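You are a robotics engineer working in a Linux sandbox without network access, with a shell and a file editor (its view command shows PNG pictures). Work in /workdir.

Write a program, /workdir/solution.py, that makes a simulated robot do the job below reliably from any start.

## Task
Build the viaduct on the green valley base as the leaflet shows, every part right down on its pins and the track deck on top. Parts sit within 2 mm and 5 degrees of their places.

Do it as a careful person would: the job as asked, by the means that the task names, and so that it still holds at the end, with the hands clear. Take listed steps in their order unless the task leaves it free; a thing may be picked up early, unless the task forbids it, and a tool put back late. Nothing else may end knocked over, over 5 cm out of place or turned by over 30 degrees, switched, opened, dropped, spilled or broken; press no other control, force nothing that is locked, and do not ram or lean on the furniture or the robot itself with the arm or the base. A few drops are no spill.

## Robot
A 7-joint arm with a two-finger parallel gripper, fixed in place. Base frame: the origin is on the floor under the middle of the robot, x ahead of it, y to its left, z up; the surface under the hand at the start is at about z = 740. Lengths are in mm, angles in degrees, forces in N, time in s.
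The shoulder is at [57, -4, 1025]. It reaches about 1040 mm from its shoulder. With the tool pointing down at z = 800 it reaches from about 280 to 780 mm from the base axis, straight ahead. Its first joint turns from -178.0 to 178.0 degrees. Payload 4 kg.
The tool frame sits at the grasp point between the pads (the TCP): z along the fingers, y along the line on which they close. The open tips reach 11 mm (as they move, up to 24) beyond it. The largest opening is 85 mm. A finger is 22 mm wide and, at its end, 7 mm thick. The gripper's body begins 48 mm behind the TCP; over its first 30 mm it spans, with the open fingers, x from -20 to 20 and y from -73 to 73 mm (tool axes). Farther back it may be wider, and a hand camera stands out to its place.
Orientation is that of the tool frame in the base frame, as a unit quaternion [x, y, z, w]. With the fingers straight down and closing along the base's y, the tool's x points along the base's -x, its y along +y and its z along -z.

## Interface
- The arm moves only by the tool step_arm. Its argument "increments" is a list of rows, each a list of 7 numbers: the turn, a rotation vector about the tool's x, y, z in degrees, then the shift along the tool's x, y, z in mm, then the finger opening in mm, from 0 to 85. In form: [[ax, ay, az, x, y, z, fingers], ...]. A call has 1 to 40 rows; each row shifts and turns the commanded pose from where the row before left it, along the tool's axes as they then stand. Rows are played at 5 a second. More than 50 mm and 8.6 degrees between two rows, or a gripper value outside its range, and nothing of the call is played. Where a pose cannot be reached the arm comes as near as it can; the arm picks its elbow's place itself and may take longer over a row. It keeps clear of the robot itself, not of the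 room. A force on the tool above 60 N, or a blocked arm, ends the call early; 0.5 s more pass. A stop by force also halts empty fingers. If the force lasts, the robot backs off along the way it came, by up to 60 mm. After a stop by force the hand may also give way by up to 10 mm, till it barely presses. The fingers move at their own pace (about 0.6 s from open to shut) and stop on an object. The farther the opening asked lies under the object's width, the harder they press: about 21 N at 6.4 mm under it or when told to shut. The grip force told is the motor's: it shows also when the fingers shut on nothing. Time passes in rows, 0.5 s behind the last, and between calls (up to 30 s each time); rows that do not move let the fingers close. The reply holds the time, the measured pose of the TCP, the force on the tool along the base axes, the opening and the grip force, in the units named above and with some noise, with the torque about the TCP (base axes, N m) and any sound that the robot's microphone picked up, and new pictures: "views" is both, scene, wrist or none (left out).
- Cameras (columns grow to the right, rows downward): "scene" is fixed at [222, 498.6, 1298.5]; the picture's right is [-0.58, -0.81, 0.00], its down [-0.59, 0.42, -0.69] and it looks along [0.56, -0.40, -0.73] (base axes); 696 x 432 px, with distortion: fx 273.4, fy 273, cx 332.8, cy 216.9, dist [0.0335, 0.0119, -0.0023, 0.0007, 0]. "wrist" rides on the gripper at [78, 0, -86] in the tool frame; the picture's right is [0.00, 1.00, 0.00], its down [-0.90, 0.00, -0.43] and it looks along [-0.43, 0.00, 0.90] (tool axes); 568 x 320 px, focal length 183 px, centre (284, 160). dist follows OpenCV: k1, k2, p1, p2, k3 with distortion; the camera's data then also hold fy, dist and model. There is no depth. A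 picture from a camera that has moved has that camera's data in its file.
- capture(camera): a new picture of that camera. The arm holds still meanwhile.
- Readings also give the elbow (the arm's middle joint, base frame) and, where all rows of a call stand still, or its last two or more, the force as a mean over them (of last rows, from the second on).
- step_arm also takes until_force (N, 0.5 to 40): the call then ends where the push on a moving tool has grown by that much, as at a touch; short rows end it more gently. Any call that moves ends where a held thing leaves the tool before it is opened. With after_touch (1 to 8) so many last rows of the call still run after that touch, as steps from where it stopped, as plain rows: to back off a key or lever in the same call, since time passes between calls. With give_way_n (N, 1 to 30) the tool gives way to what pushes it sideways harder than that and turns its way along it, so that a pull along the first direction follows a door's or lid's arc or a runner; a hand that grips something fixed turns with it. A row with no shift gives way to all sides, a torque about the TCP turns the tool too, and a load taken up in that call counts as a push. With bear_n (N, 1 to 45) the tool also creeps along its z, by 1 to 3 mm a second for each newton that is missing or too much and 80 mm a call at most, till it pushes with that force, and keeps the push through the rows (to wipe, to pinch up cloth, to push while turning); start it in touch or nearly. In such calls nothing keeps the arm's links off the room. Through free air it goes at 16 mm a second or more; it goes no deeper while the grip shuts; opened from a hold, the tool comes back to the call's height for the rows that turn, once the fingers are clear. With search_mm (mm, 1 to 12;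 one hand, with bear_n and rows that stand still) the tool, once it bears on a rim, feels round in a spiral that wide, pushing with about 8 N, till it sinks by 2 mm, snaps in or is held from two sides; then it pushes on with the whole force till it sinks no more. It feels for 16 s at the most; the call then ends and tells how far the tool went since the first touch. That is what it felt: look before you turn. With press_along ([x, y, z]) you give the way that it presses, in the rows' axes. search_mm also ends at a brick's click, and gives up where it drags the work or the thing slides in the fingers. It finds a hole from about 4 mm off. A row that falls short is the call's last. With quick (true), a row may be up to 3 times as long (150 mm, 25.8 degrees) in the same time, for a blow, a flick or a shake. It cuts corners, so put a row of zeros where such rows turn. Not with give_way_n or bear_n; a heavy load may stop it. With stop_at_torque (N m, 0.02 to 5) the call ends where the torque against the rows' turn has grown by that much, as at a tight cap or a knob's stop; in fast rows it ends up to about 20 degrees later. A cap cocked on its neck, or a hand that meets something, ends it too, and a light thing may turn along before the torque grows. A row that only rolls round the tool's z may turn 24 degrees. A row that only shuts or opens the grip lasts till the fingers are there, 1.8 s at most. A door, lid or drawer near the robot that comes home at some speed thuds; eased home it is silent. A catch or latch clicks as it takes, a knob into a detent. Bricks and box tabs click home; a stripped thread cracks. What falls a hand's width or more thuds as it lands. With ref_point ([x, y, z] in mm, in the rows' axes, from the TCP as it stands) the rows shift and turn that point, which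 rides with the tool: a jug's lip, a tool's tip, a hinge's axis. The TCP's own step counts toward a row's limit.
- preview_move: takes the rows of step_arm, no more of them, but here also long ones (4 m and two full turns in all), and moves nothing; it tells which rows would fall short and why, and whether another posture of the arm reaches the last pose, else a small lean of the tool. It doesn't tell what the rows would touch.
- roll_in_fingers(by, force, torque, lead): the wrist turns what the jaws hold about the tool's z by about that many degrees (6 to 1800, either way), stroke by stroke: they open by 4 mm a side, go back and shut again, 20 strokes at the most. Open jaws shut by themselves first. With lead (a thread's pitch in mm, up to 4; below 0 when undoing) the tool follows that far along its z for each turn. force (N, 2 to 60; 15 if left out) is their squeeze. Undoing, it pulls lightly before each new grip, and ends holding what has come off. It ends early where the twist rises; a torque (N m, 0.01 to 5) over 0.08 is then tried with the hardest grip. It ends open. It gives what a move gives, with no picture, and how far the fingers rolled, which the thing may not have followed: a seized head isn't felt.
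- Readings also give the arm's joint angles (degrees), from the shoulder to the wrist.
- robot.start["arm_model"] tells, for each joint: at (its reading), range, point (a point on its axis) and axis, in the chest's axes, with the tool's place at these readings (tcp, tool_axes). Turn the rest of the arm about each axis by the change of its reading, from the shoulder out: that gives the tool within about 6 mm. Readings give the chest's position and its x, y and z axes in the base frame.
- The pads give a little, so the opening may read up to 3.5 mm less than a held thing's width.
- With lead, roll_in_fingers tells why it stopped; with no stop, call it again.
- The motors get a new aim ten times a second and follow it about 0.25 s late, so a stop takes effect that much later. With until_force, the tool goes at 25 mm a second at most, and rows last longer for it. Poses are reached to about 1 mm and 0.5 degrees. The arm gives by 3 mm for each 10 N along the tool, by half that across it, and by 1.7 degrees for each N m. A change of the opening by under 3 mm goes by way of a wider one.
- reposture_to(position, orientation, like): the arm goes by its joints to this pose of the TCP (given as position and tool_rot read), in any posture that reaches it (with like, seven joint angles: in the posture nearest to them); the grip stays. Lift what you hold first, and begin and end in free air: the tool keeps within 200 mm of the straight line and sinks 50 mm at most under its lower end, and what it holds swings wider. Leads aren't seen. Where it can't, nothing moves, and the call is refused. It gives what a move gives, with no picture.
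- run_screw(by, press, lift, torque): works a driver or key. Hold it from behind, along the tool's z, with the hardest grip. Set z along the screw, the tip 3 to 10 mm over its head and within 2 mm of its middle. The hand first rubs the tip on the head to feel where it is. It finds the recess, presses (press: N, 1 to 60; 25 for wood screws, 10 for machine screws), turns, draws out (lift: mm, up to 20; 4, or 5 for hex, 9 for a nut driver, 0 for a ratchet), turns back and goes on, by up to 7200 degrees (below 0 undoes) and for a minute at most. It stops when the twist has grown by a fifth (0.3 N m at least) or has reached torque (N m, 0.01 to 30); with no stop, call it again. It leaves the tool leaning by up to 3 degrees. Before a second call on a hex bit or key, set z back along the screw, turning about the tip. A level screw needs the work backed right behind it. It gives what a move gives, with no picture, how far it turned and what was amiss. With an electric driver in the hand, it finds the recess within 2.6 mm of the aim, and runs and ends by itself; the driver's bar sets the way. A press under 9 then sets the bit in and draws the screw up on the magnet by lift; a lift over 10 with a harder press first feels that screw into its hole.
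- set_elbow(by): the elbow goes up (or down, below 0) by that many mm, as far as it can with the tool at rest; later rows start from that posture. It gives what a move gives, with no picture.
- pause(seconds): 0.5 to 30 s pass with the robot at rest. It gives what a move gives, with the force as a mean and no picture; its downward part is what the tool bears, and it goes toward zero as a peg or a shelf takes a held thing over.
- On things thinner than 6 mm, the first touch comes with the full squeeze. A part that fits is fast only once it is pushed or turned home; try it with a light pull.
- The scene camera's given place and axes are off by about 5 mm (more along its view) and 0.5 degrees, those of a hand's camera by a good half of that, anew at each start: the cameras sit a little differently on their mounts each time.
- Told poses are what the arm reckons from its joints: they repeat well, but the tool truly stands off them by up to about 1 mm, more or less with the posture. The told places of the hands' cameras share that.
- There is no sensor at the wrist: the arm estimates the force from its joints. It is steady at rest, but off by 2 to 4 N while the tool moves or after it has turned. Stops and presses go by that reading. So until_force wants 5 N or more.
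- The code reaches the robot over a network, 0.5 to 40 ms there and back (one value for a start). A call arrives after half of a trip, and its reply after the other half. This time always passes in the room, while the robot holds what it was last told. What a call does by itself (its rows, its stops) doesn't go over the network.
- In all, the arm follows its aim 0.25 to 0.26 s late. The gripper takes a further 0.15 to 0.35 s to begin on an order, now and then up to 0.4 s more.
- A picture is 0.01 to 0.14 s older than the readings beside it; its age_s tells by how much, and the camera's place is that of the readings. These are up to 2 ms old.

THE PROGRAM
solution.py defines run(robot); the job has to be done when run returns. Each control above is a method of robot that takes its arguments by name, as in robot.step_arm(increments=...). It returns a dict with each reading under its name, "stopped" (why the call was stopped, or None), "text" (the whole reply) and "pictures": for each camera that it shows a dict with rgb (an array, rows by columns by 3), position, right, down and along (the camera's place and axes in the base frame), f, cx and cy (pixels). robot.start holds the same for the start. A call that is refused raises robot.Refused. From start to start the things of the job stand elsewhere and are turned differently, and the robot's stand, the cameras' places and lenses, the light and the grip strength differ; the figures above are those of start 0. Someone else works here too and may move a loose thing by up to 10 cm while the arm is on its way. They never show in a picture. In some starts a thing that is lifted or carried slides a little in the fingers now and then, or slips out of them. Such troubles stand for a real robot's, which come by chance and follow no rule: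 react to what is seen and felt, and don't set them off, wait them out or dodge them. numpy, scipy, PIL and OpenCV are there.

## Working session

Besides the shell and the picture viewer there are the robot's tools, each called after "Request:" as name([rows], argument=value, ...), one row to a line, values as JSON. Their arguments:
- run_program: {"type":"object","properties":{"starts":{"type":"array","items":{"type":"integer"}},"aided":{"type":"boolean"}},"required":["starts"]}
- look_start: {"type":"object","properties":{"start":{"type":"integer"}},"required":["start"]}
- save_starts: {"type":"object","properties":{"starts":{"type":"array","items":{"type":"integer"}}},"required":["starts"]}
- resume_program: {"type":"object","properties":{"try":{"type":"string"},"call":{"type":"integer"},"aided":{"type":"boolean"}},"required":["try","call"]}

Start 0 reads:
t: 0.0
position: [455.5, 60.3, 1039.2]
tool_rot: [-0.001, 1.0, 0.001, -0.001]
contact_force: [0.0, 0.0, 0.0]
torque: [0.0, 0.0, 0.0]
gripper_width: 85.1
grip_force: 0.0
joint angles: [-35.2, 25.0, -64.2, 90.8, 22.7, 78.6, 148.7]
elbow: [196.0, -107.0, 1409.0]
chest position: [0.1, 0.1, 1024.9]
chest axes: [[1.0, 0.0004, 0.0], [-0.0004, 1.0, 0.0], [0.0, 0.0, 1.0]]
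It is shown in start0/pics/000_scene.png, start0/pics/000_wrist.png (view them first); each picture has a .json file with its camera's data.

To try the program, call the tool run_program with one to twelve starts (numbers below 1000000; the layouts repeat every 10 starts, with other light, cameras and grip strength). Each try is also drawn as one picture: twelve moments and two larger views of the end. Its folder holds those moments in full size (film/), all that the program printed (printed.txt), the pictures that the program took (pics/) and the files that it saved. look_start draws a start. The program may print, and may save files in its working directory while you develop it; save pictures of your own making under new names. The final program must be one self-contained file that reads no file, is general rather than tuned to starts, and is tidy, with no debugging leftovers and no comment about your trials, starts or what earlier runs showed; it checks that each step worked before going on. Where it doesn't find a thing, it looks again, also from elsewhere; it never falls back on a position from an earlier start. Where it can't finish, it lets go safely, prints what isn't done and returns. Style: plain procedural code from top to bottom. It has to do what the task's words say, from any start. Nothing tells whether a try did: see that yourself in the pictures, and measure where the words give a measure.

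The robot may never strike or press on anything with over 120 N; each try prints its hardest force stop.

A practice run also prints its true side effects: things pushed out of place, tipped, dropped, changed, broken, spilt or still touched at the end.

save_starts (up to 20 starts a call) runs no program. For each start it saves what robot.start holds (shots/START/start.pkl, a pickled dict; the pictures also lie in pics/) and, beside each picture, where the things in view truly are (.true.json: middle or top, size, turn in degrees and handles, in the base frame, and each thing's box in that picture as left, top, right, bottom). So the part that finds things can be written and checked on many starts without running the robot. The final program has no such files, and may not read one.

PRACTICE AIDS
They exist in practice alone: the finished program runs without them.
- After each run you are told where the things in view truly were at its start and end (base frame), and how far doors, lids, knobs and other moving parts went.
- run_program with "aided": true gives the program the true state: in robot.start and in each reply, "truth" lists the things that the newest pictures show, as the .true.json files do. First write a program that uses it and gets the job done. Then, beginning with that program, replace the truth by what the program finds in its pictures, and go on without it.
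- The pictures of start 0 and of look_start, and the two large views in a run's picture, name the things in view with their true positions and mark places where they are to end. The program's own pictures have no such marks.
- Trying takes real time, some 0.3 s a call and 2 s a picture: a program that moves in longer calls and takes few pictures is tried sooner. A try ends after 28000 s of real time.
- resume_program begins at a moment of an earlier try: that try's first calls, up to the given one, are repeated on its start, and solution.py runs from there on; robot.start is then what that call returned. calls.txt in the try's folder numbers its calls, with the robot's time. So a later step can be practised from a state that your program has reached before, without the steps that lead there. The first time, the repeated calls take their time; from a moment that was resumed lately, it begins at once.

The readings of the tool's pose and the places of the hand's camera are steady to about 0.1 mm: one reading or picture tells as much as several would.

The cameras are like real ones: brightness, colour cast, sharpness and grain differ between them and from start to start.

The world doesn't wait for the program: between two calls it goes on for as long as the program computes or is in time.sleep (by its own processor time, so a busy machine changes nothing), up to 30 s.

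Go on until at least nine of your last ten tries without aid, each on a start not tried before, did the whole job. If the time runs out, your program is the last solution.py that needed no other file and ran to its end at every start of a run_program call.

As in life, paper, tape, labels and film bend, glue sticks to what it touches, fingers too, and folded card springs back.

```bash
cd /workdir; ls -laR . | head -50; cat start0/pics/*.json; nproc; free -g
```

```text
.:
total 16
drwxr-xr-x  4 agent agent 4096 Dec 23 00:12 .
drwxr-xr-x 22 root  root  4096 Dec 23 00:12 ..
drwxr-xr-x  2 agent agent 4096 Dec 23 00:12 pics
drwxr-xr-x  3 agent agent 4096 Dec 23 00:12 start0

./pics:
total 8
drwxr-xr-x 2 agent agent 4096 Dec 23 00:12 .
drwxr-xr-x 4 agent agent 4096 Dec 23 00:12 ..

./start0:
total 12
drwxr-xr-x 3 agent agent 4096 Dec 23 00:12 .
drwxr-xr-x 4 agent agent 4096 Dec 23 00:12 ..
drwxr-xr-x 2 agent agent 4096 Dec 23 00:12 pics

./start0/pics:
total 760
drwxr-xr-x 2 agent agent   4096 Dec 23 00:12 .
drwxr-xr-x 3 agent agent   4096 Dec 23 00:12 ..
-rw-r--r-- 1 agent agent    274 Jan  1  1970 000_scene.json
-rw-r--r-- 1 agent agent 462152 Jan  1  1970 000_scene.png
-rw-r--r-- 1 agent agent    192 Jan  1  1970 000_wrist.json
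-rw-r--r-- 1 agent agent 297270 Jan  1  1970 000_wrist.png
{"position": [222.0, 498.6, 1298.5], "right": [-0.5795, -0.815, 0.0], "down": [-0.5917, 0.4208, -0.6876], "along": [0.5604, -0.3985, -0.7261], "f": 273.4, "cx": 332.8, "cy": 216.9, "fy": 273.0, "dist": [0.0335, 0.0119, -0.0023, 0.0007, 0], "model": "radial", "age_s": 0.026}{"position": [378.1, 60.0, 1125.3], "right": [-0.0032, 1.0, 0.0016], "down": [0.9029, 0.0021, 0.4299], "along": [0.4299, 0.0028, -0.9029], "f": 182.9, "cx": 284.0, "cy": 160.0, "age_s": 0.016}2
               total        used        free      shared  buff/cache   available
Mem:               3           0           3           0           0           3
Swap:              0           0           0
```

View /workdir/start0/pics/000_scene.png

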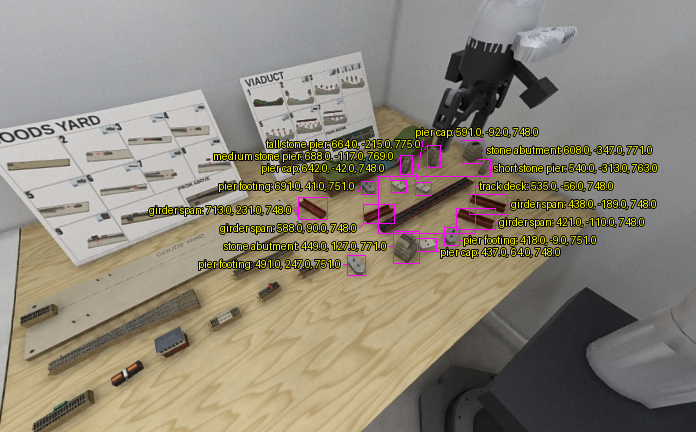

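View /workdir/start0/pics/000_wrist.png

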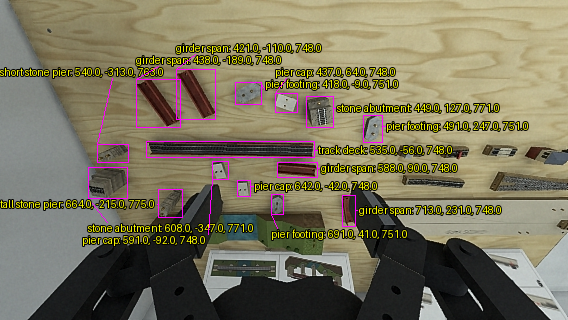

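Request:
save_starts(starts=[0,1,2,3,4,5,6,7,8,9,10,11,12,13,14,15,16,17,18,19])

```text
shots/0: start.pkl, pics/000_scene.true.json, pics/000_wrist.true.json
shots/1: start.pkl, pics/000_scene.true.json, pics/000_wrist.true.json
shots/2: start.pkl, pics/000_scene.true.json, pics/000_wrist.true.json
shots/3: start.pkl, pics/000_scene.true.json, pics/000_wrist.true.json
shots/4: start.pkl, pics/000_scene.true.json, pics/000_wrist.true.json
shots/5: start.pkl, pics/000_scene.true.json, pics/000_wrist.true.json
shots/6: start.pkl, pics/000_scene.true.json, pics/000_wrist.true.json
shots/7: start.pkl, pics/000_scene.true.json, pics/000_wrist.true.json
shots/8: start.pkl, pics/000_scene.true.json, pics/000_wrist.true.json
shots/9: start.pkl, pics/000_scene.true.json, pics/000_wrist.true.json
shots/10: start.pkl, pics/000_scene.true.json, pics/000_wrist.true.json
shots/11: start.pkl, pics/000_scene.true.json, pics/000_wrist.true.json
shots/12: start.pkl, pics/000_scene.true.json, pics/000_wrist.true.json
shots/13: start.pkl, pics/000_scene.true.json, pics/000_wrist.true.json
shots/14: start.pkl, pics/000_scene.true.json, pics/000_wrist.true.json
shots/15: start.pkl, pics/000_scene.true.json, pics/000_wrist.true.json
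shots/16: start.pkl, pics/000_scene.true.json, pics/000_wrist.true.json
shots/17: start.pkl, pics/000_scene.true.json, pics/000_wrist.true.json
shots/18: start.pkl, pics/000_scene.true.json, pics/000_wrist.true.json
shots/19: start.pkl, pics/000_scene.true.json, pics/000_wrist.true.json
```

Request:
look_start(start=1)

```text
t: 0.0
position: [497.7, -43.3, 982.8]
tool_rot: [0.001, 1.0, 0.001, 0.0]
contact_force: [0.0, 0.0, 0.0]
torque: [0.0, 0.0, 0.0]
gripper_width: 85.1
grip_force: 0.0
joint angles: [11.7, 21.8, 24.7, 93.1, -9.7, 67.3, -164.9]
elbow: [216.0, 25.9, 1415.0]
chest position: [0.2, 0.1, 1024.8]
chest axes: [[1.0, 0.0, 0.0], [0.0, 1.0, 0.0], [0.0, 0.0, 1.0]]
pictures: runs/002_start1/pics/000_scene.png, runs/002_start1/pics/000_wrist.png
```

```bash
cd /workdir; ls -R shots/0 runs; cat shots/0/pics/000_scene.true.json; echo; cat shots/0/pics/000_wrist.true.json; python3 -c "
import pickle
d=pickle.load(open('shots/0/start.pkl','rb'))
for k,v in d.items():
    if k!='pictures': print(k,v)
for k,v in d['pictures'].items(): print(k,{a:(b if a!='rgb' else b.shape) for a,b in v.items()})
"; python3 -V; pip list 2>/dev/null; which gcc g++ cc
```

```text
runs:
002_start1

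runs/002_start1:
pics

runs/002_start1/pics:
000_scene.json
000_scene.png
000_wrist.json
000_wrist.png

shots/0:
pics
start.pkl

shots/0/pics:
000_scene.json
000_scene.png
000_scene.true.json
000_wrist.json
000_wrist.png
000_wrist.true.json
{"time_s": 0.0, "things": [{"name": "stone abutment", "centre": [608.0, -347.0, 771.0], "size": [40.0, 38.0, 62.0], "yaw": 78.0, "tilt": 0, "foot_top_z": [740.0, 802.0], "box": [461, 140, 483, 163]}, {"name": "stone abutment", "centre": [449.0, 127.0, 771.0], "size": [40.0, 38.0, 62.0], "yaw": 11.0, "tilt": 0, "foot_top_z": [740.0, 802.0], "box": [393, 231, 419, 263]}, {"name": "pier footing", "centre": [418.0, -9.0, 751.0], "size": [26.0, 56.0, 22.0], "yaw": -155.0, "tilt": 0, "foot_top_z": [740.0, 762.0], "box": [444, 227, 459, 245]}, {"name": "short stone pier", "centre": [540.0, -313.0, 763.0], "size": [18.0, 32.0, 46.0], "yaw": -162.0, "tilt": 0, "foot_top_z": [740.0, 786.0], "box": [477, 159, 490, 176]}, {"name": "pier cap", "centre": [437.0, 64.0, 748.0], "size": [24.0, 38.0, 17.0], "yaw": -19.0, "tilt": 0, "foot_top_z": [740.0, 757.0], "box": [417, 238, 436, 251]}, {"name": "pier footing", "centre": [491.0, 247.0, 751.0], "size": [26.0, 56.0, 22.0], "yaw": 87.0, "tilt": 0, "foot_top_z": [740.0, 762.0], "box": [347, 255, 365, 275]}, {"name": "tall stone pier", "centre": [664.0, -215.0, 775.0], "size": [18.0, 32.0, 70.0], "yaw": 65.0, "tilt": 0, "foot_top_z": [740.0, 810.0], "box": [427, 145, 440, 167]}, {"name": "pier cap", "centre": [642.0, -42.0, 748.0], "size": [24.0, 38.0, 17.0], "yaw": -87.0, "tilt": 0, "foot_top_z": [740.0, 757.0], "box": [391, 180, 406, 192]}, {"name": "pier footing", "centre": [691.0, 41.0, 751.0], "size": [26.0, 56.0, 22.0], "yaw": 82.0, "tilt": 0, "foot_top_z": [740.0, 762.0], "box": [361, 181, 375, 194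]}, {"name": "medium stone pier", "centre": [688.0, -117.0, 769.0], "size": [18.0, 32.0, 58.0], "yaw": -159.0, "tilt": 0, "foot_top_z": [740.0, 798.0], "box": [400, 155, 412, 174]}, {"name": "pier cap", "centre": [591.0, -92.0, 748.0], "size": [24.0, 38.0, 17.0], "yaw": 100.0, "tilt": 0, "foot_top_z": [740.0, 757.0], "box": [415, 182, 431, 195]}, {"name": "girder span", "centre": [713.0, 231.0, 748.0], "size": [89.0, 23.0, 16.0], "yaw": 14.0, "tilt": 0, "foot_top_z": [740.0, 756.0], "box": [298, 197, 327, 219]}, {"name": "girder span", "centre": [588.0, 90.0, 748.0], "size": [89.0, 23.0, 16.0], "yaw": -96.0, "tilt": 0, "foot_top_z": [740.0, 756.0], "box": [363, 204, 394, 223]}, {"name": "girder span", "centre": [438.0, -189.0, 748.0], "size": [89.0, 23.0, 16.0], "yaw": 24.0, "tilt": 0, "foot_top_z": [740.0, 756.0], "box": [469, 194, 507, 214]}, {"name": "girder span", "centre": [421.0, -110.0, 748.0], "size": [89.0, 23.0, 16.0], "yaw": -158.0, "tilt": 0, "foot_top_z": [740.0, 756.0], "box": [456, 208, 495, 229]}, {"name": "track deck", "centre": [535.0, -56.0, 748.0], "size": [360.0, 29.0, 17.0], "yaw": -91.0, "tilt": 0, "foot_top_z": [740.0, 757.0], "box": [378, 176, 475, 233]}]}
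{"time_s": 0.0, "things": [{"name": "stone abutment", "centre": [608.0, -347.0, 771.0], "size": [40.0, 38.0, 62.0], "yaw": 78.0, "tilt": 0, "foot_top_z": [740.0, 802.0], "box": [88, 167, 127, 198]}, {"name": "stone abutment", "centre": [449.0, 127.0, 771.0], "size": [40.0, 38.0, 62.0], "yaw": 11.0, "tilt": 0, "foot_top_z": [740.0, 802.0], "box": [306, 96, 333, 127]}, {"name": "pier footing", "centre": [418.0, -9.0, 751.0], "size": [26.0, 56.0, 22.0], "yaw": -155.0, "tilt": 0, "foot_top_z": [740.0, 762.0], "box": [235, 82, 261, 104]}, {"name": "short stone pier", "centre": [540.0, -313.0, 763.0], "size": [18.0, 32.0, 46.0], "yaw": -162.0, "tilt": 0, "foot_top_z": [740.0, 786.0], "box": [97, 144, 128, 162]}, {"name": "pier cap", "centre": [437.0, 64.0, 748.0], "size": [24.0, 38.0, 17.0], "yaw": -19.0, "tilt": 0, "foot_top_z": [740.0, 757.0], "box": [275, 93, 297, 112]}, {"name": "pier footing", "centre": [491.0, 247.0, 751.0], "size": [26.0, 56.0, 22.0], "yaw": 87.0, "tilt": 0, "foot_top_z": [740.0, 762.0], "box": [363, 115, 382, 142]}, {"name": "tall stone pier", "centre": [664.0, -215.0, 775.0], "size": [18.0, 32.0, 70.0], "yaw": 65.0, "tilt": 0, "foot_top_z": [740.0, 810.0], "box": [158, 189, 182, 217]}, {"name": "pier cap", "centre": [642.0, -42.0, 748.0], "size": [24.0, 38.0, 17.0], "yaw": -87.0, "tilt": 0, "foot_top_z": [740.0, 757.0], "box": [237, 180, 250, 196]}, {"name": "pier footing", "centre": [691.0, 41.0, 751.0], "size": [26.0, 56.0, 22.0], "yaw": 82.0, "tilt": 0, "foot_top_z": [740.0, 762.0], "box": [271, 194, 283, 214]}, {"name": "medium stone pier", "centre": [688.0, -117.0, 769.0], "size": [18.0, 32.0, 58.0], "yaw": -159.0, "tilt": 0, "foot_top_z": [740.0, 798.0]}, {"name": "pier cap", "centre": [591.0, -92.0, 748.0], "size": [24.0, 38.0, 17.0], "yaw": 100.0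, "tilt": 0, "foot_top_z": [740.0, 757.0], "box": [212, 161, 228, 179]}, {"name": "girder span", "centre": [713.0, 231.0, 748.0], "size": [89.0, 23.0, 16.0], "yaw": 14.0, "tilt": 0, "foot_top_z": [740.0, 756.0], "box": [342, 195, 355, 226]}, {"name": "girder span", "centre": [588.0, 90.0, 748.0], "size": [89.0, 23.0, 16.0], "yaw": -96.0, "tilt": 0, "foot_top_z": [740.0, 756.0], "box": [277, 162, 317, 177]}, {"name": "girder span", "centre": [438.0, -189.0, 748.0], "size": [89.0, 23.0, 16.0], "yaw": 24.0, "tilt": 0, "foot_top_z": [740.0, 756.0], "box": [136, 79, 180, 127]}, {"name": "girder span", "centre": [421.0, -110.0, 748.0], "size": [89.0, 23.0, 16.0], "yaw": -158.0, "tilt": 0, "foot_top_z": [740.0, 756.0], "box": [176, 69, 215, 119]}, {"name": "track deck", "centre": [535.0, -56.0, 748.0], "size": [360.0, 29.0, 17.0], "yaw": -91.0, "tilt": 0, "foot_top_z": [740.0, 757.0], "box": [146, 141, 314, 157]}]}stopped None
text t: 0.0
position: [455.5, 60.3, 1039.2]
tool_rot: [-0.001, 1.0, 0.001, -0.001]
contact_force: [0.0, 0.0, 0.0]
torque: [0.0, 0.0, 0.0]
gripper_width: 85.1
grip_force: 0.0
joint angles: [-35.2, 25.0, -64.2, 90.8, 22.7, 78.6, 148.7]
elbow: [196.0, -107.0, 1409.0]
chest position: [0.1, 0.1, 1024.9]
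chest axes: [[1.0, 0.0004, 0.0], [-0.0004, 1.0, 0.0], [0.0, 0.0, 1.0]]
t 0.0
position [455.5, 60.3, 1039.2]
tool_rot [-0.001, 1.0, 0.001, -0.001]
contact_force [0.0, 0.0, 0.0]
torque [0.0, 0.0, 0.0]
gripper_width 85.1
grip_force 0.0
joint angles [-35.2, 25.0, -64.2, 90.8, 22.7, 78.6, 148.7]
elbow [196.0, -107.0, 1409.0]
chest position [0.1, 0.1, 1024.9]
chest axes [[1.0, 0.0004, 0.0], [-0.0004, 1.0, 0.0], [0.0, 0.0, 1.0]]
arm_model {'at': [-35.15, 25.01, -64.16, 90.85, 22.73, 78.61, 148.65], 'range': [[-175.0, 175.0], [-126.0, 126.0], [-175.0, 175.0], [2.0, 145.0], [-175.0, 175.0], [-117.0, 117.0], [-175.0, 175.0]], 'point': [[60.0, 0.0, -128.4], [56.9, -4.4, 0.0], [125.9, -60.8, 190.7], [196.0, -106.8, 383.7], [367.6, 5.2, 345.0], [456.1, 59.6, 324.0], [455.8, 60.0, 156.6]], 'axis': [[0.0, 0.0, 1.0], [0.5758, 0.8176, 0.0], [-0.3456, 0.2434, -0.9063], [-0.4159, 0.826, 0.3804], [-0.836, -0.5119, 0.1977], [-0.5219, 0.853, 0.0018], [0.0011, -0.0014, 1.0]], 'slides': [False, False, False, False, False, False, False], 'tcp': [455.6, 60.2, 14.5], 'tool_axes': [[-1.0, -0.002, 0.0011], [-0.002, 1.0, 0.0014], [-0.0011, 0.0014, -1.0]]}
scene {'position': array([ 222. ,  498.6, 1298.5]), 'right': array([-0.5795, -0.815 ,  0.    ]), 'down': array([-0.5917,  0.4208, -0.6876]), 'along': array([ 0.5604, -0.3985, -0.7261]), 'f': 273.4, 'cx': 332.8, 'cy': 216.9, 'fy': 273.0, 'dist': array([ 0.0335,  0.0119, -0.0023,  0.0007,  0.    ]), 'model': 'radial', 'age_s': 0.026, 'rgb': (432, 696, 3)}
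wrist {'position': array([ 378.1,   60. , 1125.3]), 'right': array([-0.0032,  1.    ,  0.0016]), 'down': array([0.9029, 0.0021, 0.4299]), 'along': array([ 0.4299,  0.0028, -0.9029]), 'f': 182.9, 'cx': 284.0, 'cy': 160.0, 'age_s': 0.016, 'rgb': (320, 568, 3)}
Python 3.13.15which: no gcc in (/usr/local/sbin:/usr/local/bin:/usr/sbin:/usr/bin:/sbin:/bin)
which: no g++ in (/usr/local/sbin:/usr/local/bin:/usr/sbin:/usr/bin:/sbin:/bin)
which: no cc in (/usr/local/sbin:/usr/local/bin:/usr/sbin:/usr/bin:/sbin:/bin)
```

View /workdir/runs/002_start1/pics/000_scene.png

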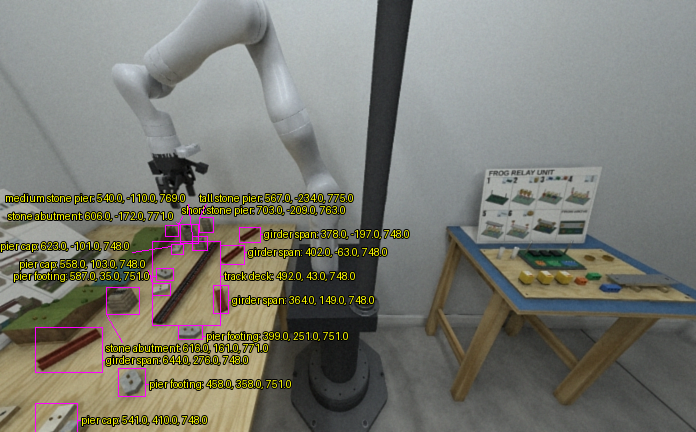

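View /workdir/runs/002_start1/pics/000_wrist.png

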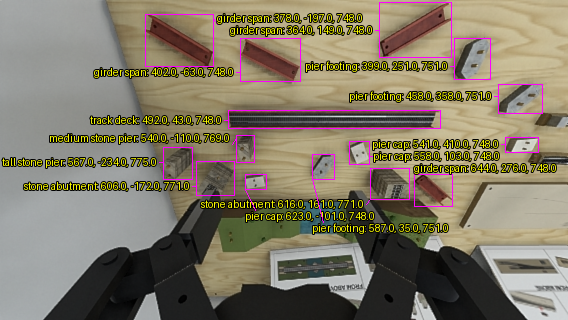

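```bash
cd /workdir; mkdir -p dev tmp; cat > dev/mont.py <<'E'
import sys,cv2,numpy as np
def mont(ims,cols,out,scale=1):
    ims=[cv2.imread(i) if isinstance(i,str) else i for i in ims]
    if scale!=1: ims=[cv2.resize(i,None,fx=scale,fy=scale,interpolation=cv2.INTER_CUBIC if scale>1 else cv2.INTER_AREA) for i in ims]
    h=max(i.shape[0] for i in ims);w=max(i.shape[1] for i in ims)
    rows=(len(ims)+cols-1)//cols
    M=np.zeros((rows*h,cols*w,3),np.uint8)
    for k,i in enumerate(ims):
        M[k//cols*h:k//cols*h+i.shape[0],k%cols*w:k%cols*w+i.shape[1]]=i
    cv2.imwrite(out,M)
if __name__=='__main__':
    mont(sys.argv[4:],int(sys.argv[2]),sys.argv[1],float(sys.argv[3]))
E
python3 dev/mont.py tmp/w.png 3 1 shots/{0..9}/pics/000_wrist.png shots/1{0,1}/pics/000_wrist.png;python3 dev/mont.py tmp/s.png 3 0.9 shots/{0..9}/pics/000_scene.png shots/1{0,1}/pics/000_scene.png
python3 -c "
import json,pickle,cv2,numpy,scipy
print(cv2.__version__,numpy.__version__,scipy.__version__)
for s in range(20):
    d=pickle.load(open(f'shots/{s}/start.pkl','rb'))
    w=d['pictures']['wrist'];c=d['pictures']['scene']
    T={}
    for cam in ['scene','wrist']:
        for t in json.load(open(f'shots/{s}/pics/000_{cam}.true.json'))['things']: T[(t['name'],tuple(t['centre']))]=t
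    xs=[t['centre'][0] for t in T.values()];ys=[t['centre'][1] for t in T.values()]
    print(s,d['position'],d['chest position'],d['joint angles'],w['f'],w['rgb'].shape,(w['position']-d['position']).round(1),c['position'],c['f'],len(T),min(xs),max(xs),min(ys),max(ys),set(t['foot_top_z'][0] for t in T.values()))
    if s<10: print('   ',sorted(set((t['name'],tuple(t['size']),t['tilt']) for t in T.values())))
"
```

```text
4.12.0 2.3.5 1.16.1
0 [455.5, 60.3, 1039.2] [0.1, 0.1, 1024.9] [-35.2, 25.0, -64.2, 90.8, 22.7, 78.6, 148.7] 182.9 (320, 568, 3) [-77.4  -0.3  86.1] [ 222.   498.6 1298.5] 273.4 16 418.0 713.0 -347.0 247.0 {740.0}
    [('girder span', (89.0, 23.0, 16.0), 0), ('medium stone pier', (18.0, 32.0, 58.0), 0), ('pier cap', (24.0, 38.0, 17.0), 0), ('pier footing', (26.0, 56.0, 22.0), 0), ('short stone pier', (18.0, 32.0, 46.0), 0), ('stone abutment', (40.0, 38.0, 62.0), 0), ('tall stone pier', (18.0, 32.0, 70.0), 0), ('track deck', (360.0, 29.0, 17.0), 0)]
1 [497.7, -43.3, 982.8] [0.2, 0.1, 1024.8] [11.7, 21.8, 24.7, 93.1, -9.7, 67.3, -164.9] 182.9 (320, 568, 3) [-76.1   0.   86.6] [  49.9  646.9 1300.1] 235.6 16 364.0 703.0 -234.0 410.0 {740.0}
    [('girder span', (89.0, 23.0, 16.0), 0), ('medium stone pier', (18.0, 32.0, 58.0), 0), ('pier cap', (24.0, 38.0, 17.0), 0), ('pier footing', (26.0, 56.0, 22.0), 0), ('short stone pier', (18.0, 32.0, 46.0), 0), ('stone abutment', (40.0, 38.0, 62.0), 0), ('tall stone pier', (18.0, 32.0, 70.0), 0), ('track deck', (360.0, 29.0, 17.0), 0)]
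2 [507.9, -192.9, 1026.1] [0.0, 0.1, 1024.9] [0.6, 28.2, 39.5, 78.3, -17.8, 79.7, -141.3] 182.9 (320, 568, 3) [-76.5   0.3  86.7] [ 400.2  497.3 1299.5] 265.5 16 349.0 792.0 -308.0 337.0 {740.0}
    [('girder span', (89.0, 23.0, 16.0), 0), ('medium stone pier', (18.0, 32.0, 58.0), 0), ('pier cap', (24.0, 38.0, 17.0), 0), ('pier footing', (26.0, 56.0, 22.0), 0), ('short stone pier', (18.0, 32.0, 46.0), 0), ('stone abutment', (40.0, 38.0, 62.0), 0), ('tall stone pier', (18.0, 32.0, 70.0), 0), ('track deck', (360.0, 29.0, 17.0), 0)]
3 [222.9, -402.3, 1088.2] [-0.2, -0.1, 1024.6] [-53.2, 16.9, 21.0, 79.4, -6.0, 84.8, -106.1] 182.9 (320, 568, 3) [-76.2  -0.3  86.3] [ 401.   497.5 1459.5] 265.3 16 222.0 732.0 -667.0 -174.0 {740.0}
    [('girder span', (89.0, 23.0, 16.0), 0), ('medium stone pier', (18.0, 32.0, 58.0), 0), ('pier cap', (24.0, 38.0, 17.0), 0), ('pier footing', (26.0, 56.0, 22.0), 0), ('short stone pier', (18.0, 32.0, 46.0), 0), ('stone abutment', (40.0, 38.0, 62.0), 0), ('tall stone pier', (18.0, 32.0, 70.0), 0), ('track deck', (360.0, 29.0, 17.0), 0)]
4 [357.0, 289.5, 1010.0] [-0.1, 0.1, 1024.8] [40.9, 16.7, -4.2, 93.6, 1.3, 69.8, 134.7] 182.9 (320, 568, 3) [-75.6   0.3  86.6] [  51.8  648.7 1298.3] 255.5 16 324.0 712.0 -214.0 357.0 {740.0}
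    [('girder span', (89.0, 23.0, 16.0), 0), ('medium stone pier', (18.0, 32.0, 58.0), 0), ('pier cap', (24.0, 38.0, 17.0), 0), ('pier footing', (26.0, 56.0, 22.0), 0), ('short stone pier', (18.0, 32.0, 46.0), 0), ('stone abutment', (40.0, 38.0, 62.0), 0), ('tall stone pier', (18.0, 32.0, 70.0), 0), ('track deck', (360.0, 29.0, 17.0), 0)]
5 [394.8, 235.5, 1113.2] [-0.0, 0.1, 1024.9] [26.2, 13.6, -11.6, 78.8, 2.7, 87.8, 142.5] 182.9 (320, 568, 3) [-75.6  -0.3  86.1] [  51.4  497.5 1299.8] 342.1 16 395.0 780.0 -243.0 359.0 {740.0}
    [('girder span', (89.0, 23.0, 16.0), 0), ('medium stone pier', (18.0, 32.0, 58.0), 0), ('pier cap', (24.0, 38.0, 17.0), 0), ('pier footing', (26.0, 56.0, 22.0), 0), ('short stone pier', (18.0, 32.0, 46.0), 0), ('stone abutment', (40.0, 38.0, 62.0), 0), ('tall stone pier', (18.0, 32.0, 70.0), 0), ('track deck', (360.0, 29.0, 17.0), 0)]
6 [441.0, 129.7, 1094.1] [0.2, -0.1, 1024.7] [-25.7, 24.5, -67.9, 82.1, 22.5, 88.3, 138.9] 182.9 (320, 568, 3) [-76.7   0.4  86.7] [ 400.7  647.2 1299.7] 287.2 16 318.0 795.0 -307.0 265.0 {740.0}
    [('girder span', (89.0, 23.0, 16.0), 0), ('medium stone pier', (18.0, 32.0, 58.0), 0), ('pier cap', (24.0, 38.0, 17.0), 0), ('pier footing', (26.0, 56.0, 22.0), 0), ('short stone pier', (18.0, 32.0, 46.0), 0), ('stone abutment', (40.0, 38.0, 62.0), 0), ('tall stone pier', (18.0, 32.0, 70.0), 0), ('track deck', (360.0, 29.0, 17.0), 0)]
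7 [375.7, -265.0, 1104.4] [-0.0, -0.1, 1024.7] [-30.8, 13.4, 12.6, 80.4, -3.0, 86.5, -136.6] 182.9 (320, 568, 3) [-76.   -0.8  86.8] [ 222.3  498.  1300. ] 310.1 16 412.0 791.0 -290.0 287.0 {740.0}
    [('girder span', (89.0, 23.0, 16.0), 0), ('medium stone pier', (18.0, 32.0, 58.0), 0), ('pier cap', (24.0, 38.0, 17.0), 0), ('pier footing', (26.0, 56.0, 22.0), 0), ('short stone pier', (18.0, 32.0, 46.0), 0), ('stone abutment', (40.0, 38.0, 62.0), 0), ('tall stone pier', (18.0, 32.0, 70.0), 0), ('track deck', (360.0, 29.0, 17.0), 0)]
8 [311.3, -211.1, 1020.1] [-0.1, 0.0, 1024.6] [-28.4, 4.6, 13.0, 106.9, -1.1, 68.7, -138.3] 182.9 (320, 568, 3) [-76.    0.1  86.6] [  51.5  497.4 1299.8] 319.6 16 381.0 818.0 -208.0 358.0 {740.0}
    [('girder span', (89.0, 23.0, 16.0), 0), ('medium stone pier', (18.0, 32.0, 58.0), 0), ('pier cap', (24.0, 38.0, 17.0), 0), ('pier footing', (26.0, 56.0, 22.0), 0), ('short stone pier', (18.0, 32.0, 46.0), 0), ('stone abutment', (40.0, 38.0, 62.0), 0), ('tall stone pier', (18.0, 32.0, 70.0), 0), ('track deck', (360.0, 29.0, 17.0), 0)]
9 [425.8, 173.4, 1082.0] [0.1, 0.2, 1024.8] [1.8, 15.4, -31.3, 84.3, 8.0, 82.6, 146.8] 182.9 (320, 568, 3) [-76.7  -0.1  86.4] [ 220.2  496.7 1300.7] 245.4 16 361.0 777.0 -402.0 177.0 {740.0}
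    [('girder span', (89.0, 23.0, 16.0), 0), ('medium stone pier', (18.0, 32.0, 58.0), 0), ('pier cap', (24.0, 38.0, 17.0), 0), ('pier footing', (26.0, 56.0, 22.0), 0), ('short stone pier', (18.0, 32.0, 46.0), 0), ('stone abutment', (40.0, 38.0, 62.0), 0), ('tall stone pier', (18.0, 32.0, 70.0), 0), ('track deck', (360.0, 29.0, 17.0), 0)]
10 [457.6, 38.2, 1048.5] [0.0, 0.0, 1024.8] [-38.0, 24.1, -63.4, 89.6, 21.7, 79.9, 153.1] 182.9 (320, 568, 3) [-75.6  -0.5  86.7] [ 220.4  646.6 1300. ] 266.9 16 418.0 713.0 -347.0 247.0 {740.0}
11 [407.8, 297.8, 1093.0] [-0.2, -0.0, 1024.7] [39.8, 20.0, -0.9, 73.2, 0.3, 86.8, 139.3] 182.9 (320, 568, 3) [-76.3  -0.6  86.6] [ 221.9  648.2 1299.4] 270.0 16 364.0 703.0 -234.0 410.0 {740.0}
12 [494.9, -224.6, 1027.7] [0.2, 0.0, 1024.8] [-5.5, 27.8, 36.1, 77.6, -16.2, 79.7, -138.7] 182.9 (320, 568, 3) [-75.8   0.5  86.7] [  52.9  648.9 1460.1] 320.0 16 349.0 792.0 -308.0 337.0 {740.0}
13 [457.6, -263.9, 1065.9] [-0.2, 0.0, 1024.6] [-16.8, 23.9, 26.9, 74.2, -10.5, 84.3, -137.2] 182.9 (320, 568, 3) [-75.9   0.5  86.8] [ 218.5  497.3 1459.9] 264.3 16 222.0 732.0 -667.0 -174.0 {740.0}
14 [454.1, 67.8, 1089.0] [-0.0, 0.1, 1024.8] [-33.5, 22.7, -64.1, 83.3, 20.4, 86.7, 150.0] 182.9 (320, 568, 3) [-75.6   0.1  86.8] [ 222.4  498.8 1298.8] 345.7 16 324.0 711.0 -214.0 358.0 {740.0}
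15 [497.6, -36.3, 983.1] [0.2, -0.1, 1024.6] [-45.6, 37.9, -69.6, 91.0, 36.2, 76.8, 151.5] 182.9 (320, 568, 3) [-76.4  -0.6  86.6] [ 401.3  648.5 1458.9] 345.7 16 395.0 780.0 -244.0 359.0 {740.0}
16 [256.5, -275.2, 1026.8] [-0.1, 0.1, 1024.7] [-53.3, 5.8, 1.6, 104.1, -0.2, 70.1, -125.1] 182.9 (320, 568, 3) [-76.4   0.3  86.6] [  52.2  498.7 1459.4] 351.2 16 318.0 795.0 -307.0 265.0 {740.0}
17 [364.9, 279.4, 1072.7] [-0.0, -0.1, 1024.9] [35.7, 14.6, -8.8, 84.8, 2.3, 80.8, 135.6] 182.9 (320, 568, 3) [-75.8   0.   86.6] [  52.7  499.4 1299.6] 300.8 16 412.0 791.0 -290.0 398.0 {740.0}
18 [534.7, 95.7, 1022.4] [-0.1, 0.2, 1024.9] [-21.0, 36.9, -59.8, 77.0, 31.4, 83.4, 143.1] 182.9 (320, 568, 3) [-75.9   0.3  86.7] [  52.5  498.3 1300. ] 351.7 16 381.0 818.0 -208.0 358.0 {740.0}
19 [477.8, -258.7, 1028.4] [-0.1, 0.1, 1024.8] [-11.9, 27.6, 32.8, 77.0, -14.8, 79.6, -135.7] 182.9 (320, 568, 3) [-75.9  -0.4  86.6] [ 221.6  497.9 1459.6] 299.8 16 361.0 777.0 -402.0 177.0 {740.0}
```

View /workdir/tmp/w.png

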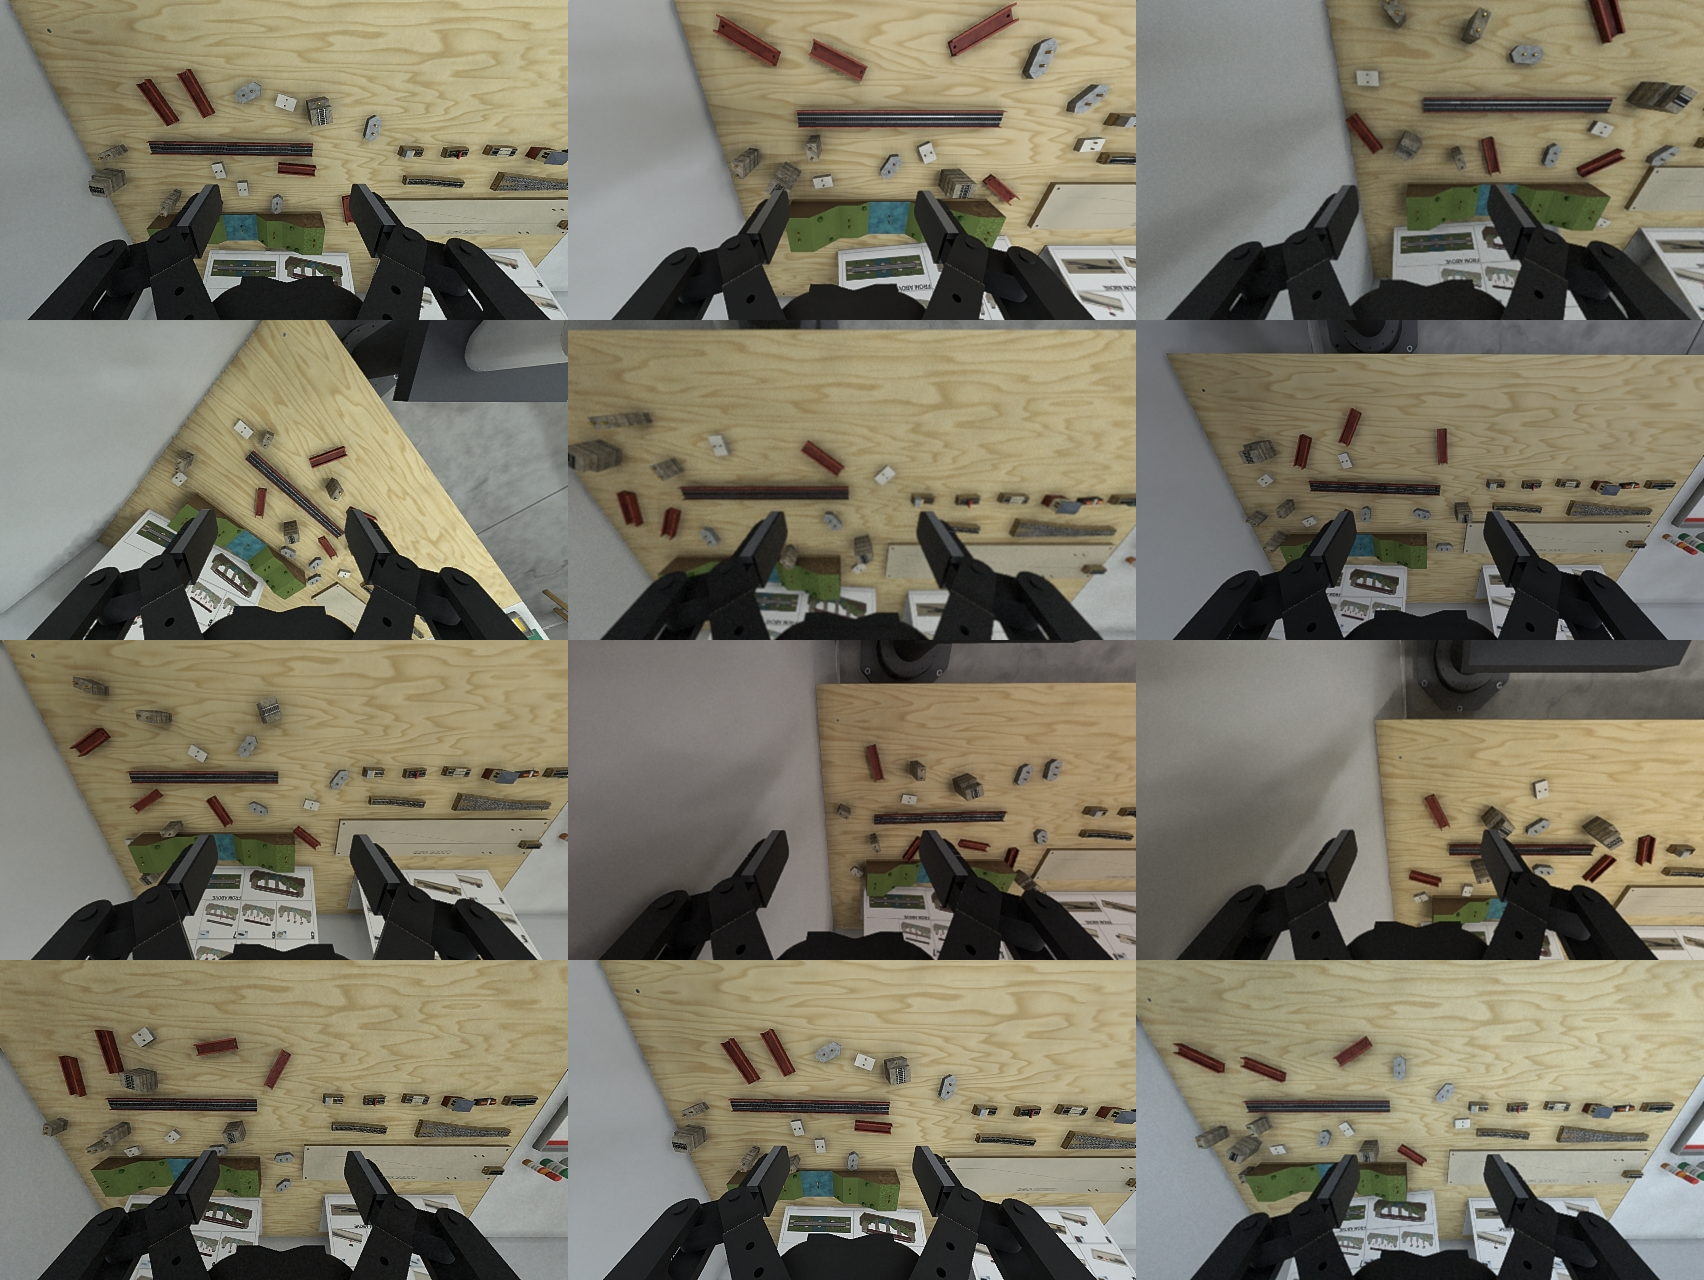

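View /workdir/tmp/s.png

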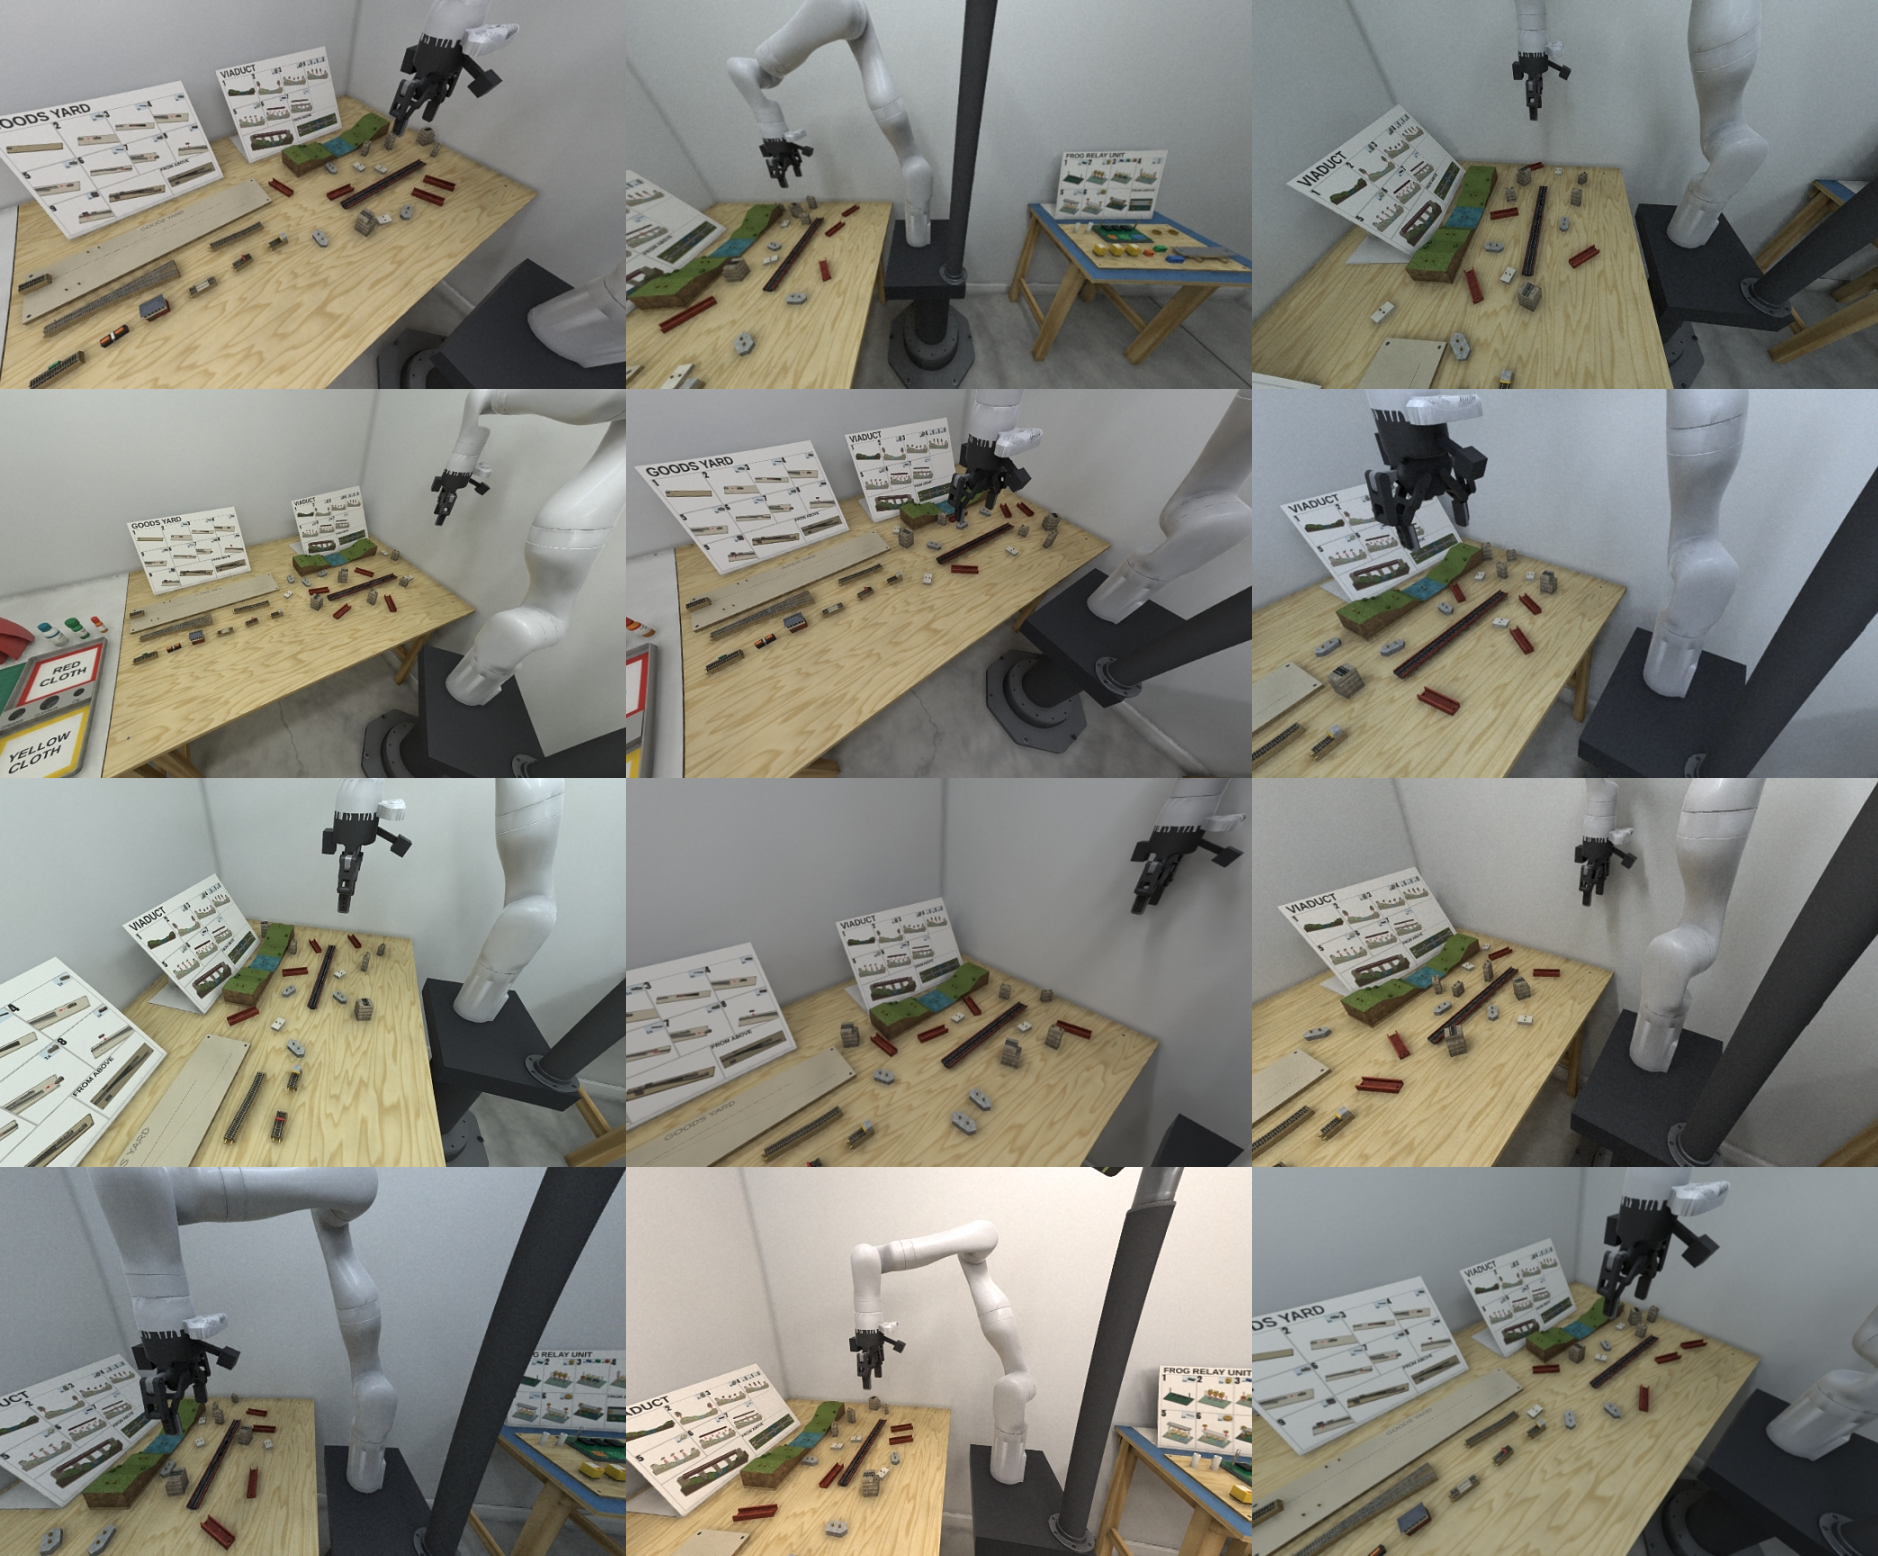

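```bash
cd /workdir; cat > dev/geo.py <<'E'
import json,numpy as np,cv2
def load(path):
    c=json.load(open(path.replace('.png','.json')))
    for k in ['position','right','down','along']: c[k]=np.array(c[k],float)
    c['rgb']=cv2.imread(path)[:,:,::-1].copy()
    return c
def ray(c,u,v):
    if 'dist' in c:
        K=np.array([[c['f'],0,c['cx']],[0,c['fy'],c['cy']],[0,0,1]])
        x,y=cv2.undistortPoints(np.array([[[u,v]]],float),K,np.array(c['dist']))[0,0]
    else: x,y=(u-c['cx'])/c['f'],(v-c['cy'])/c['f']
    return c['along']+x*c['right']+y*c['down']
def onz(c,u,v,z):
    d=ray(c,u,v); return c['position']+d*(z-c['position'][2])/d[2]
def tri(obs):
    A=np.zeros((3,3));b=np.zeros(3)
    for c,u,v in obs:
        d=ray(c,u,v);d/=np.linalg.norm(d);M=np.eye(3)-np.outer(d,d);A+=M;b+=M@c['position']
    return np.linalg.solve(A,b)
E
cd dev; python3 -c "
from geo import *
w=load('../shots/0/pics/000_wrist.png');s=load('../shots/0/pics/000_scene.png')
for p in [(322,212),(324,222),(324,253),(147,233),(240,228)]: print(p,onz(w,*p,740),onz(w,*p,780))
for p in [(210,252),(350,253),(0,0),(120,235)]: print(p,onz(w,*p,740))
s2=load('../shots/10/pics/000_scene.png')
print(tri([(s,362,52),(s2,(787-626)/.9,(1364-1167)/.9)]))
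"
```

```text
(322, 212) [716.78626431 164.26214332 740.        ] [681.62547902 153.43814713 780.        ]
(324, 222) [752.42714571 173.12809299 740.        ] [713.56629487 161.38367638 780.        ]
(324, 253) [878.51563354 185.38055003 740.        ] [826.56487999 172.36414203 780.        ]
(147, 233) [ 795.04001969 -332.08034932  740.        ] [ 751.75530443 -291.37644594  780.        ]
(240, 228) [775.27004412 -62.82065646 740.        ] [734.03775301 -50.07000435 780.        ]
(210, 252) [ 874.42890572 -164.65107994  740.        ]
(350, 253) [878.42575509 265.52998159 740.        ]
(0, 0) [ 271.36604825 -406.58373666  740.        ]
(120, 235) [ 803.07197666 -412.59724323  740.        ]
[ 607.36453543  165.76066983 1143.47179383]
```

```bash
cd /workdir; cat > dev/explib.py <<'E'
import numpy as np, pickle
from scipy.spatial.transform import Rotation as Rot
S={}
def down(yaw=0,tilt=0):
    return Rot.from_euler('z',yaw,degrees=True).as_matrix()@Rot.from_euler('y',-tilt,degrees=True).as_matrix()@np.diag([-1.,1,-1])
def init(robot):
    S['r']=robot; S['p']=np.array(robot.start['position'],float); S['R']=Rot.from_quat(robot.start['tool_rot']).as_matrix(); S['g']=85; S['log']=[]
def rows_to(p,R,g,step=45,ang=8):
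    p=np.array(p,float)
    rv=Rot.from_matrix(S['R'].T@R).as_rotvec()
    n=max(1,int(np.ceil(np.linalg.norm(p-S['p'])/step)),int(np.ceil(np.degrees(np.linalg.norm(rv))/ang)))
    rows=[];Rc=S['R']
    for i in range(n):
        rows.append([*np.degrees(rv/n),*(Rc.T@(p-S['p'])/n),g]); Rc=Rc@Rot.from_rotvec(rv/n).as_matrix()
    S['p']=p;S['R']=R;S['g']=g
    return [[float(x) for x in r] for r in rows]
def go(p,R=None,g=None,views='none',step=45,**k):
    R=S['R'] if R is None else R; g=S['g'] if g is None else g
    rows=rows_to(p,R,g,step)+[[0,0,0,0,0,0,g]]
    r=S['r'].step_arm(increments=rows,views=views,**k)
    e=np.degrees(Rot.from_matrix(R.T@Rot.from_quat(r['tool_rot']).as_matrix()).as_rotvec())
    print(np.round(p,1),'err',np.round(np.array(r['position'])-p,1),e.round(2),r['stopped'],r['contact_force'],r['gripper_width'],r['joint angles'],r['t'])
    S['log'].append(r)
    return r
E
cat dev/explib.py > solution.py; cat >> solution.py <<'E'
def run(robot):
    init(robot)
    go([650,0,1000],down(0,20),views='wrist')
    go([760,30,980],down(0,40),views='both')
    go([800,-40,960],down(0,45),views='wrist')
    go([800,100,960],down(0,45),views='wrist')
    go([780,120,900],down(0,0),views='wrist')
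    go([780,30,880],down(0,0),views='wrist')
    go([780,-60,880],down(0,0),views='wrist')
    go([780,-150,880],down(0,0),views='wrist')
    go([780,-240,880],down(0,0),views='wrist')
    r=go([780,-60,1000],down(0,0),views='both')
    print(r['text'])
    print({k:v for k,v in r.items() if k!='pictures'})
    pickle.dump(S['log'],open('log.pkl','wb'))
E
```

```text
(no output)
```

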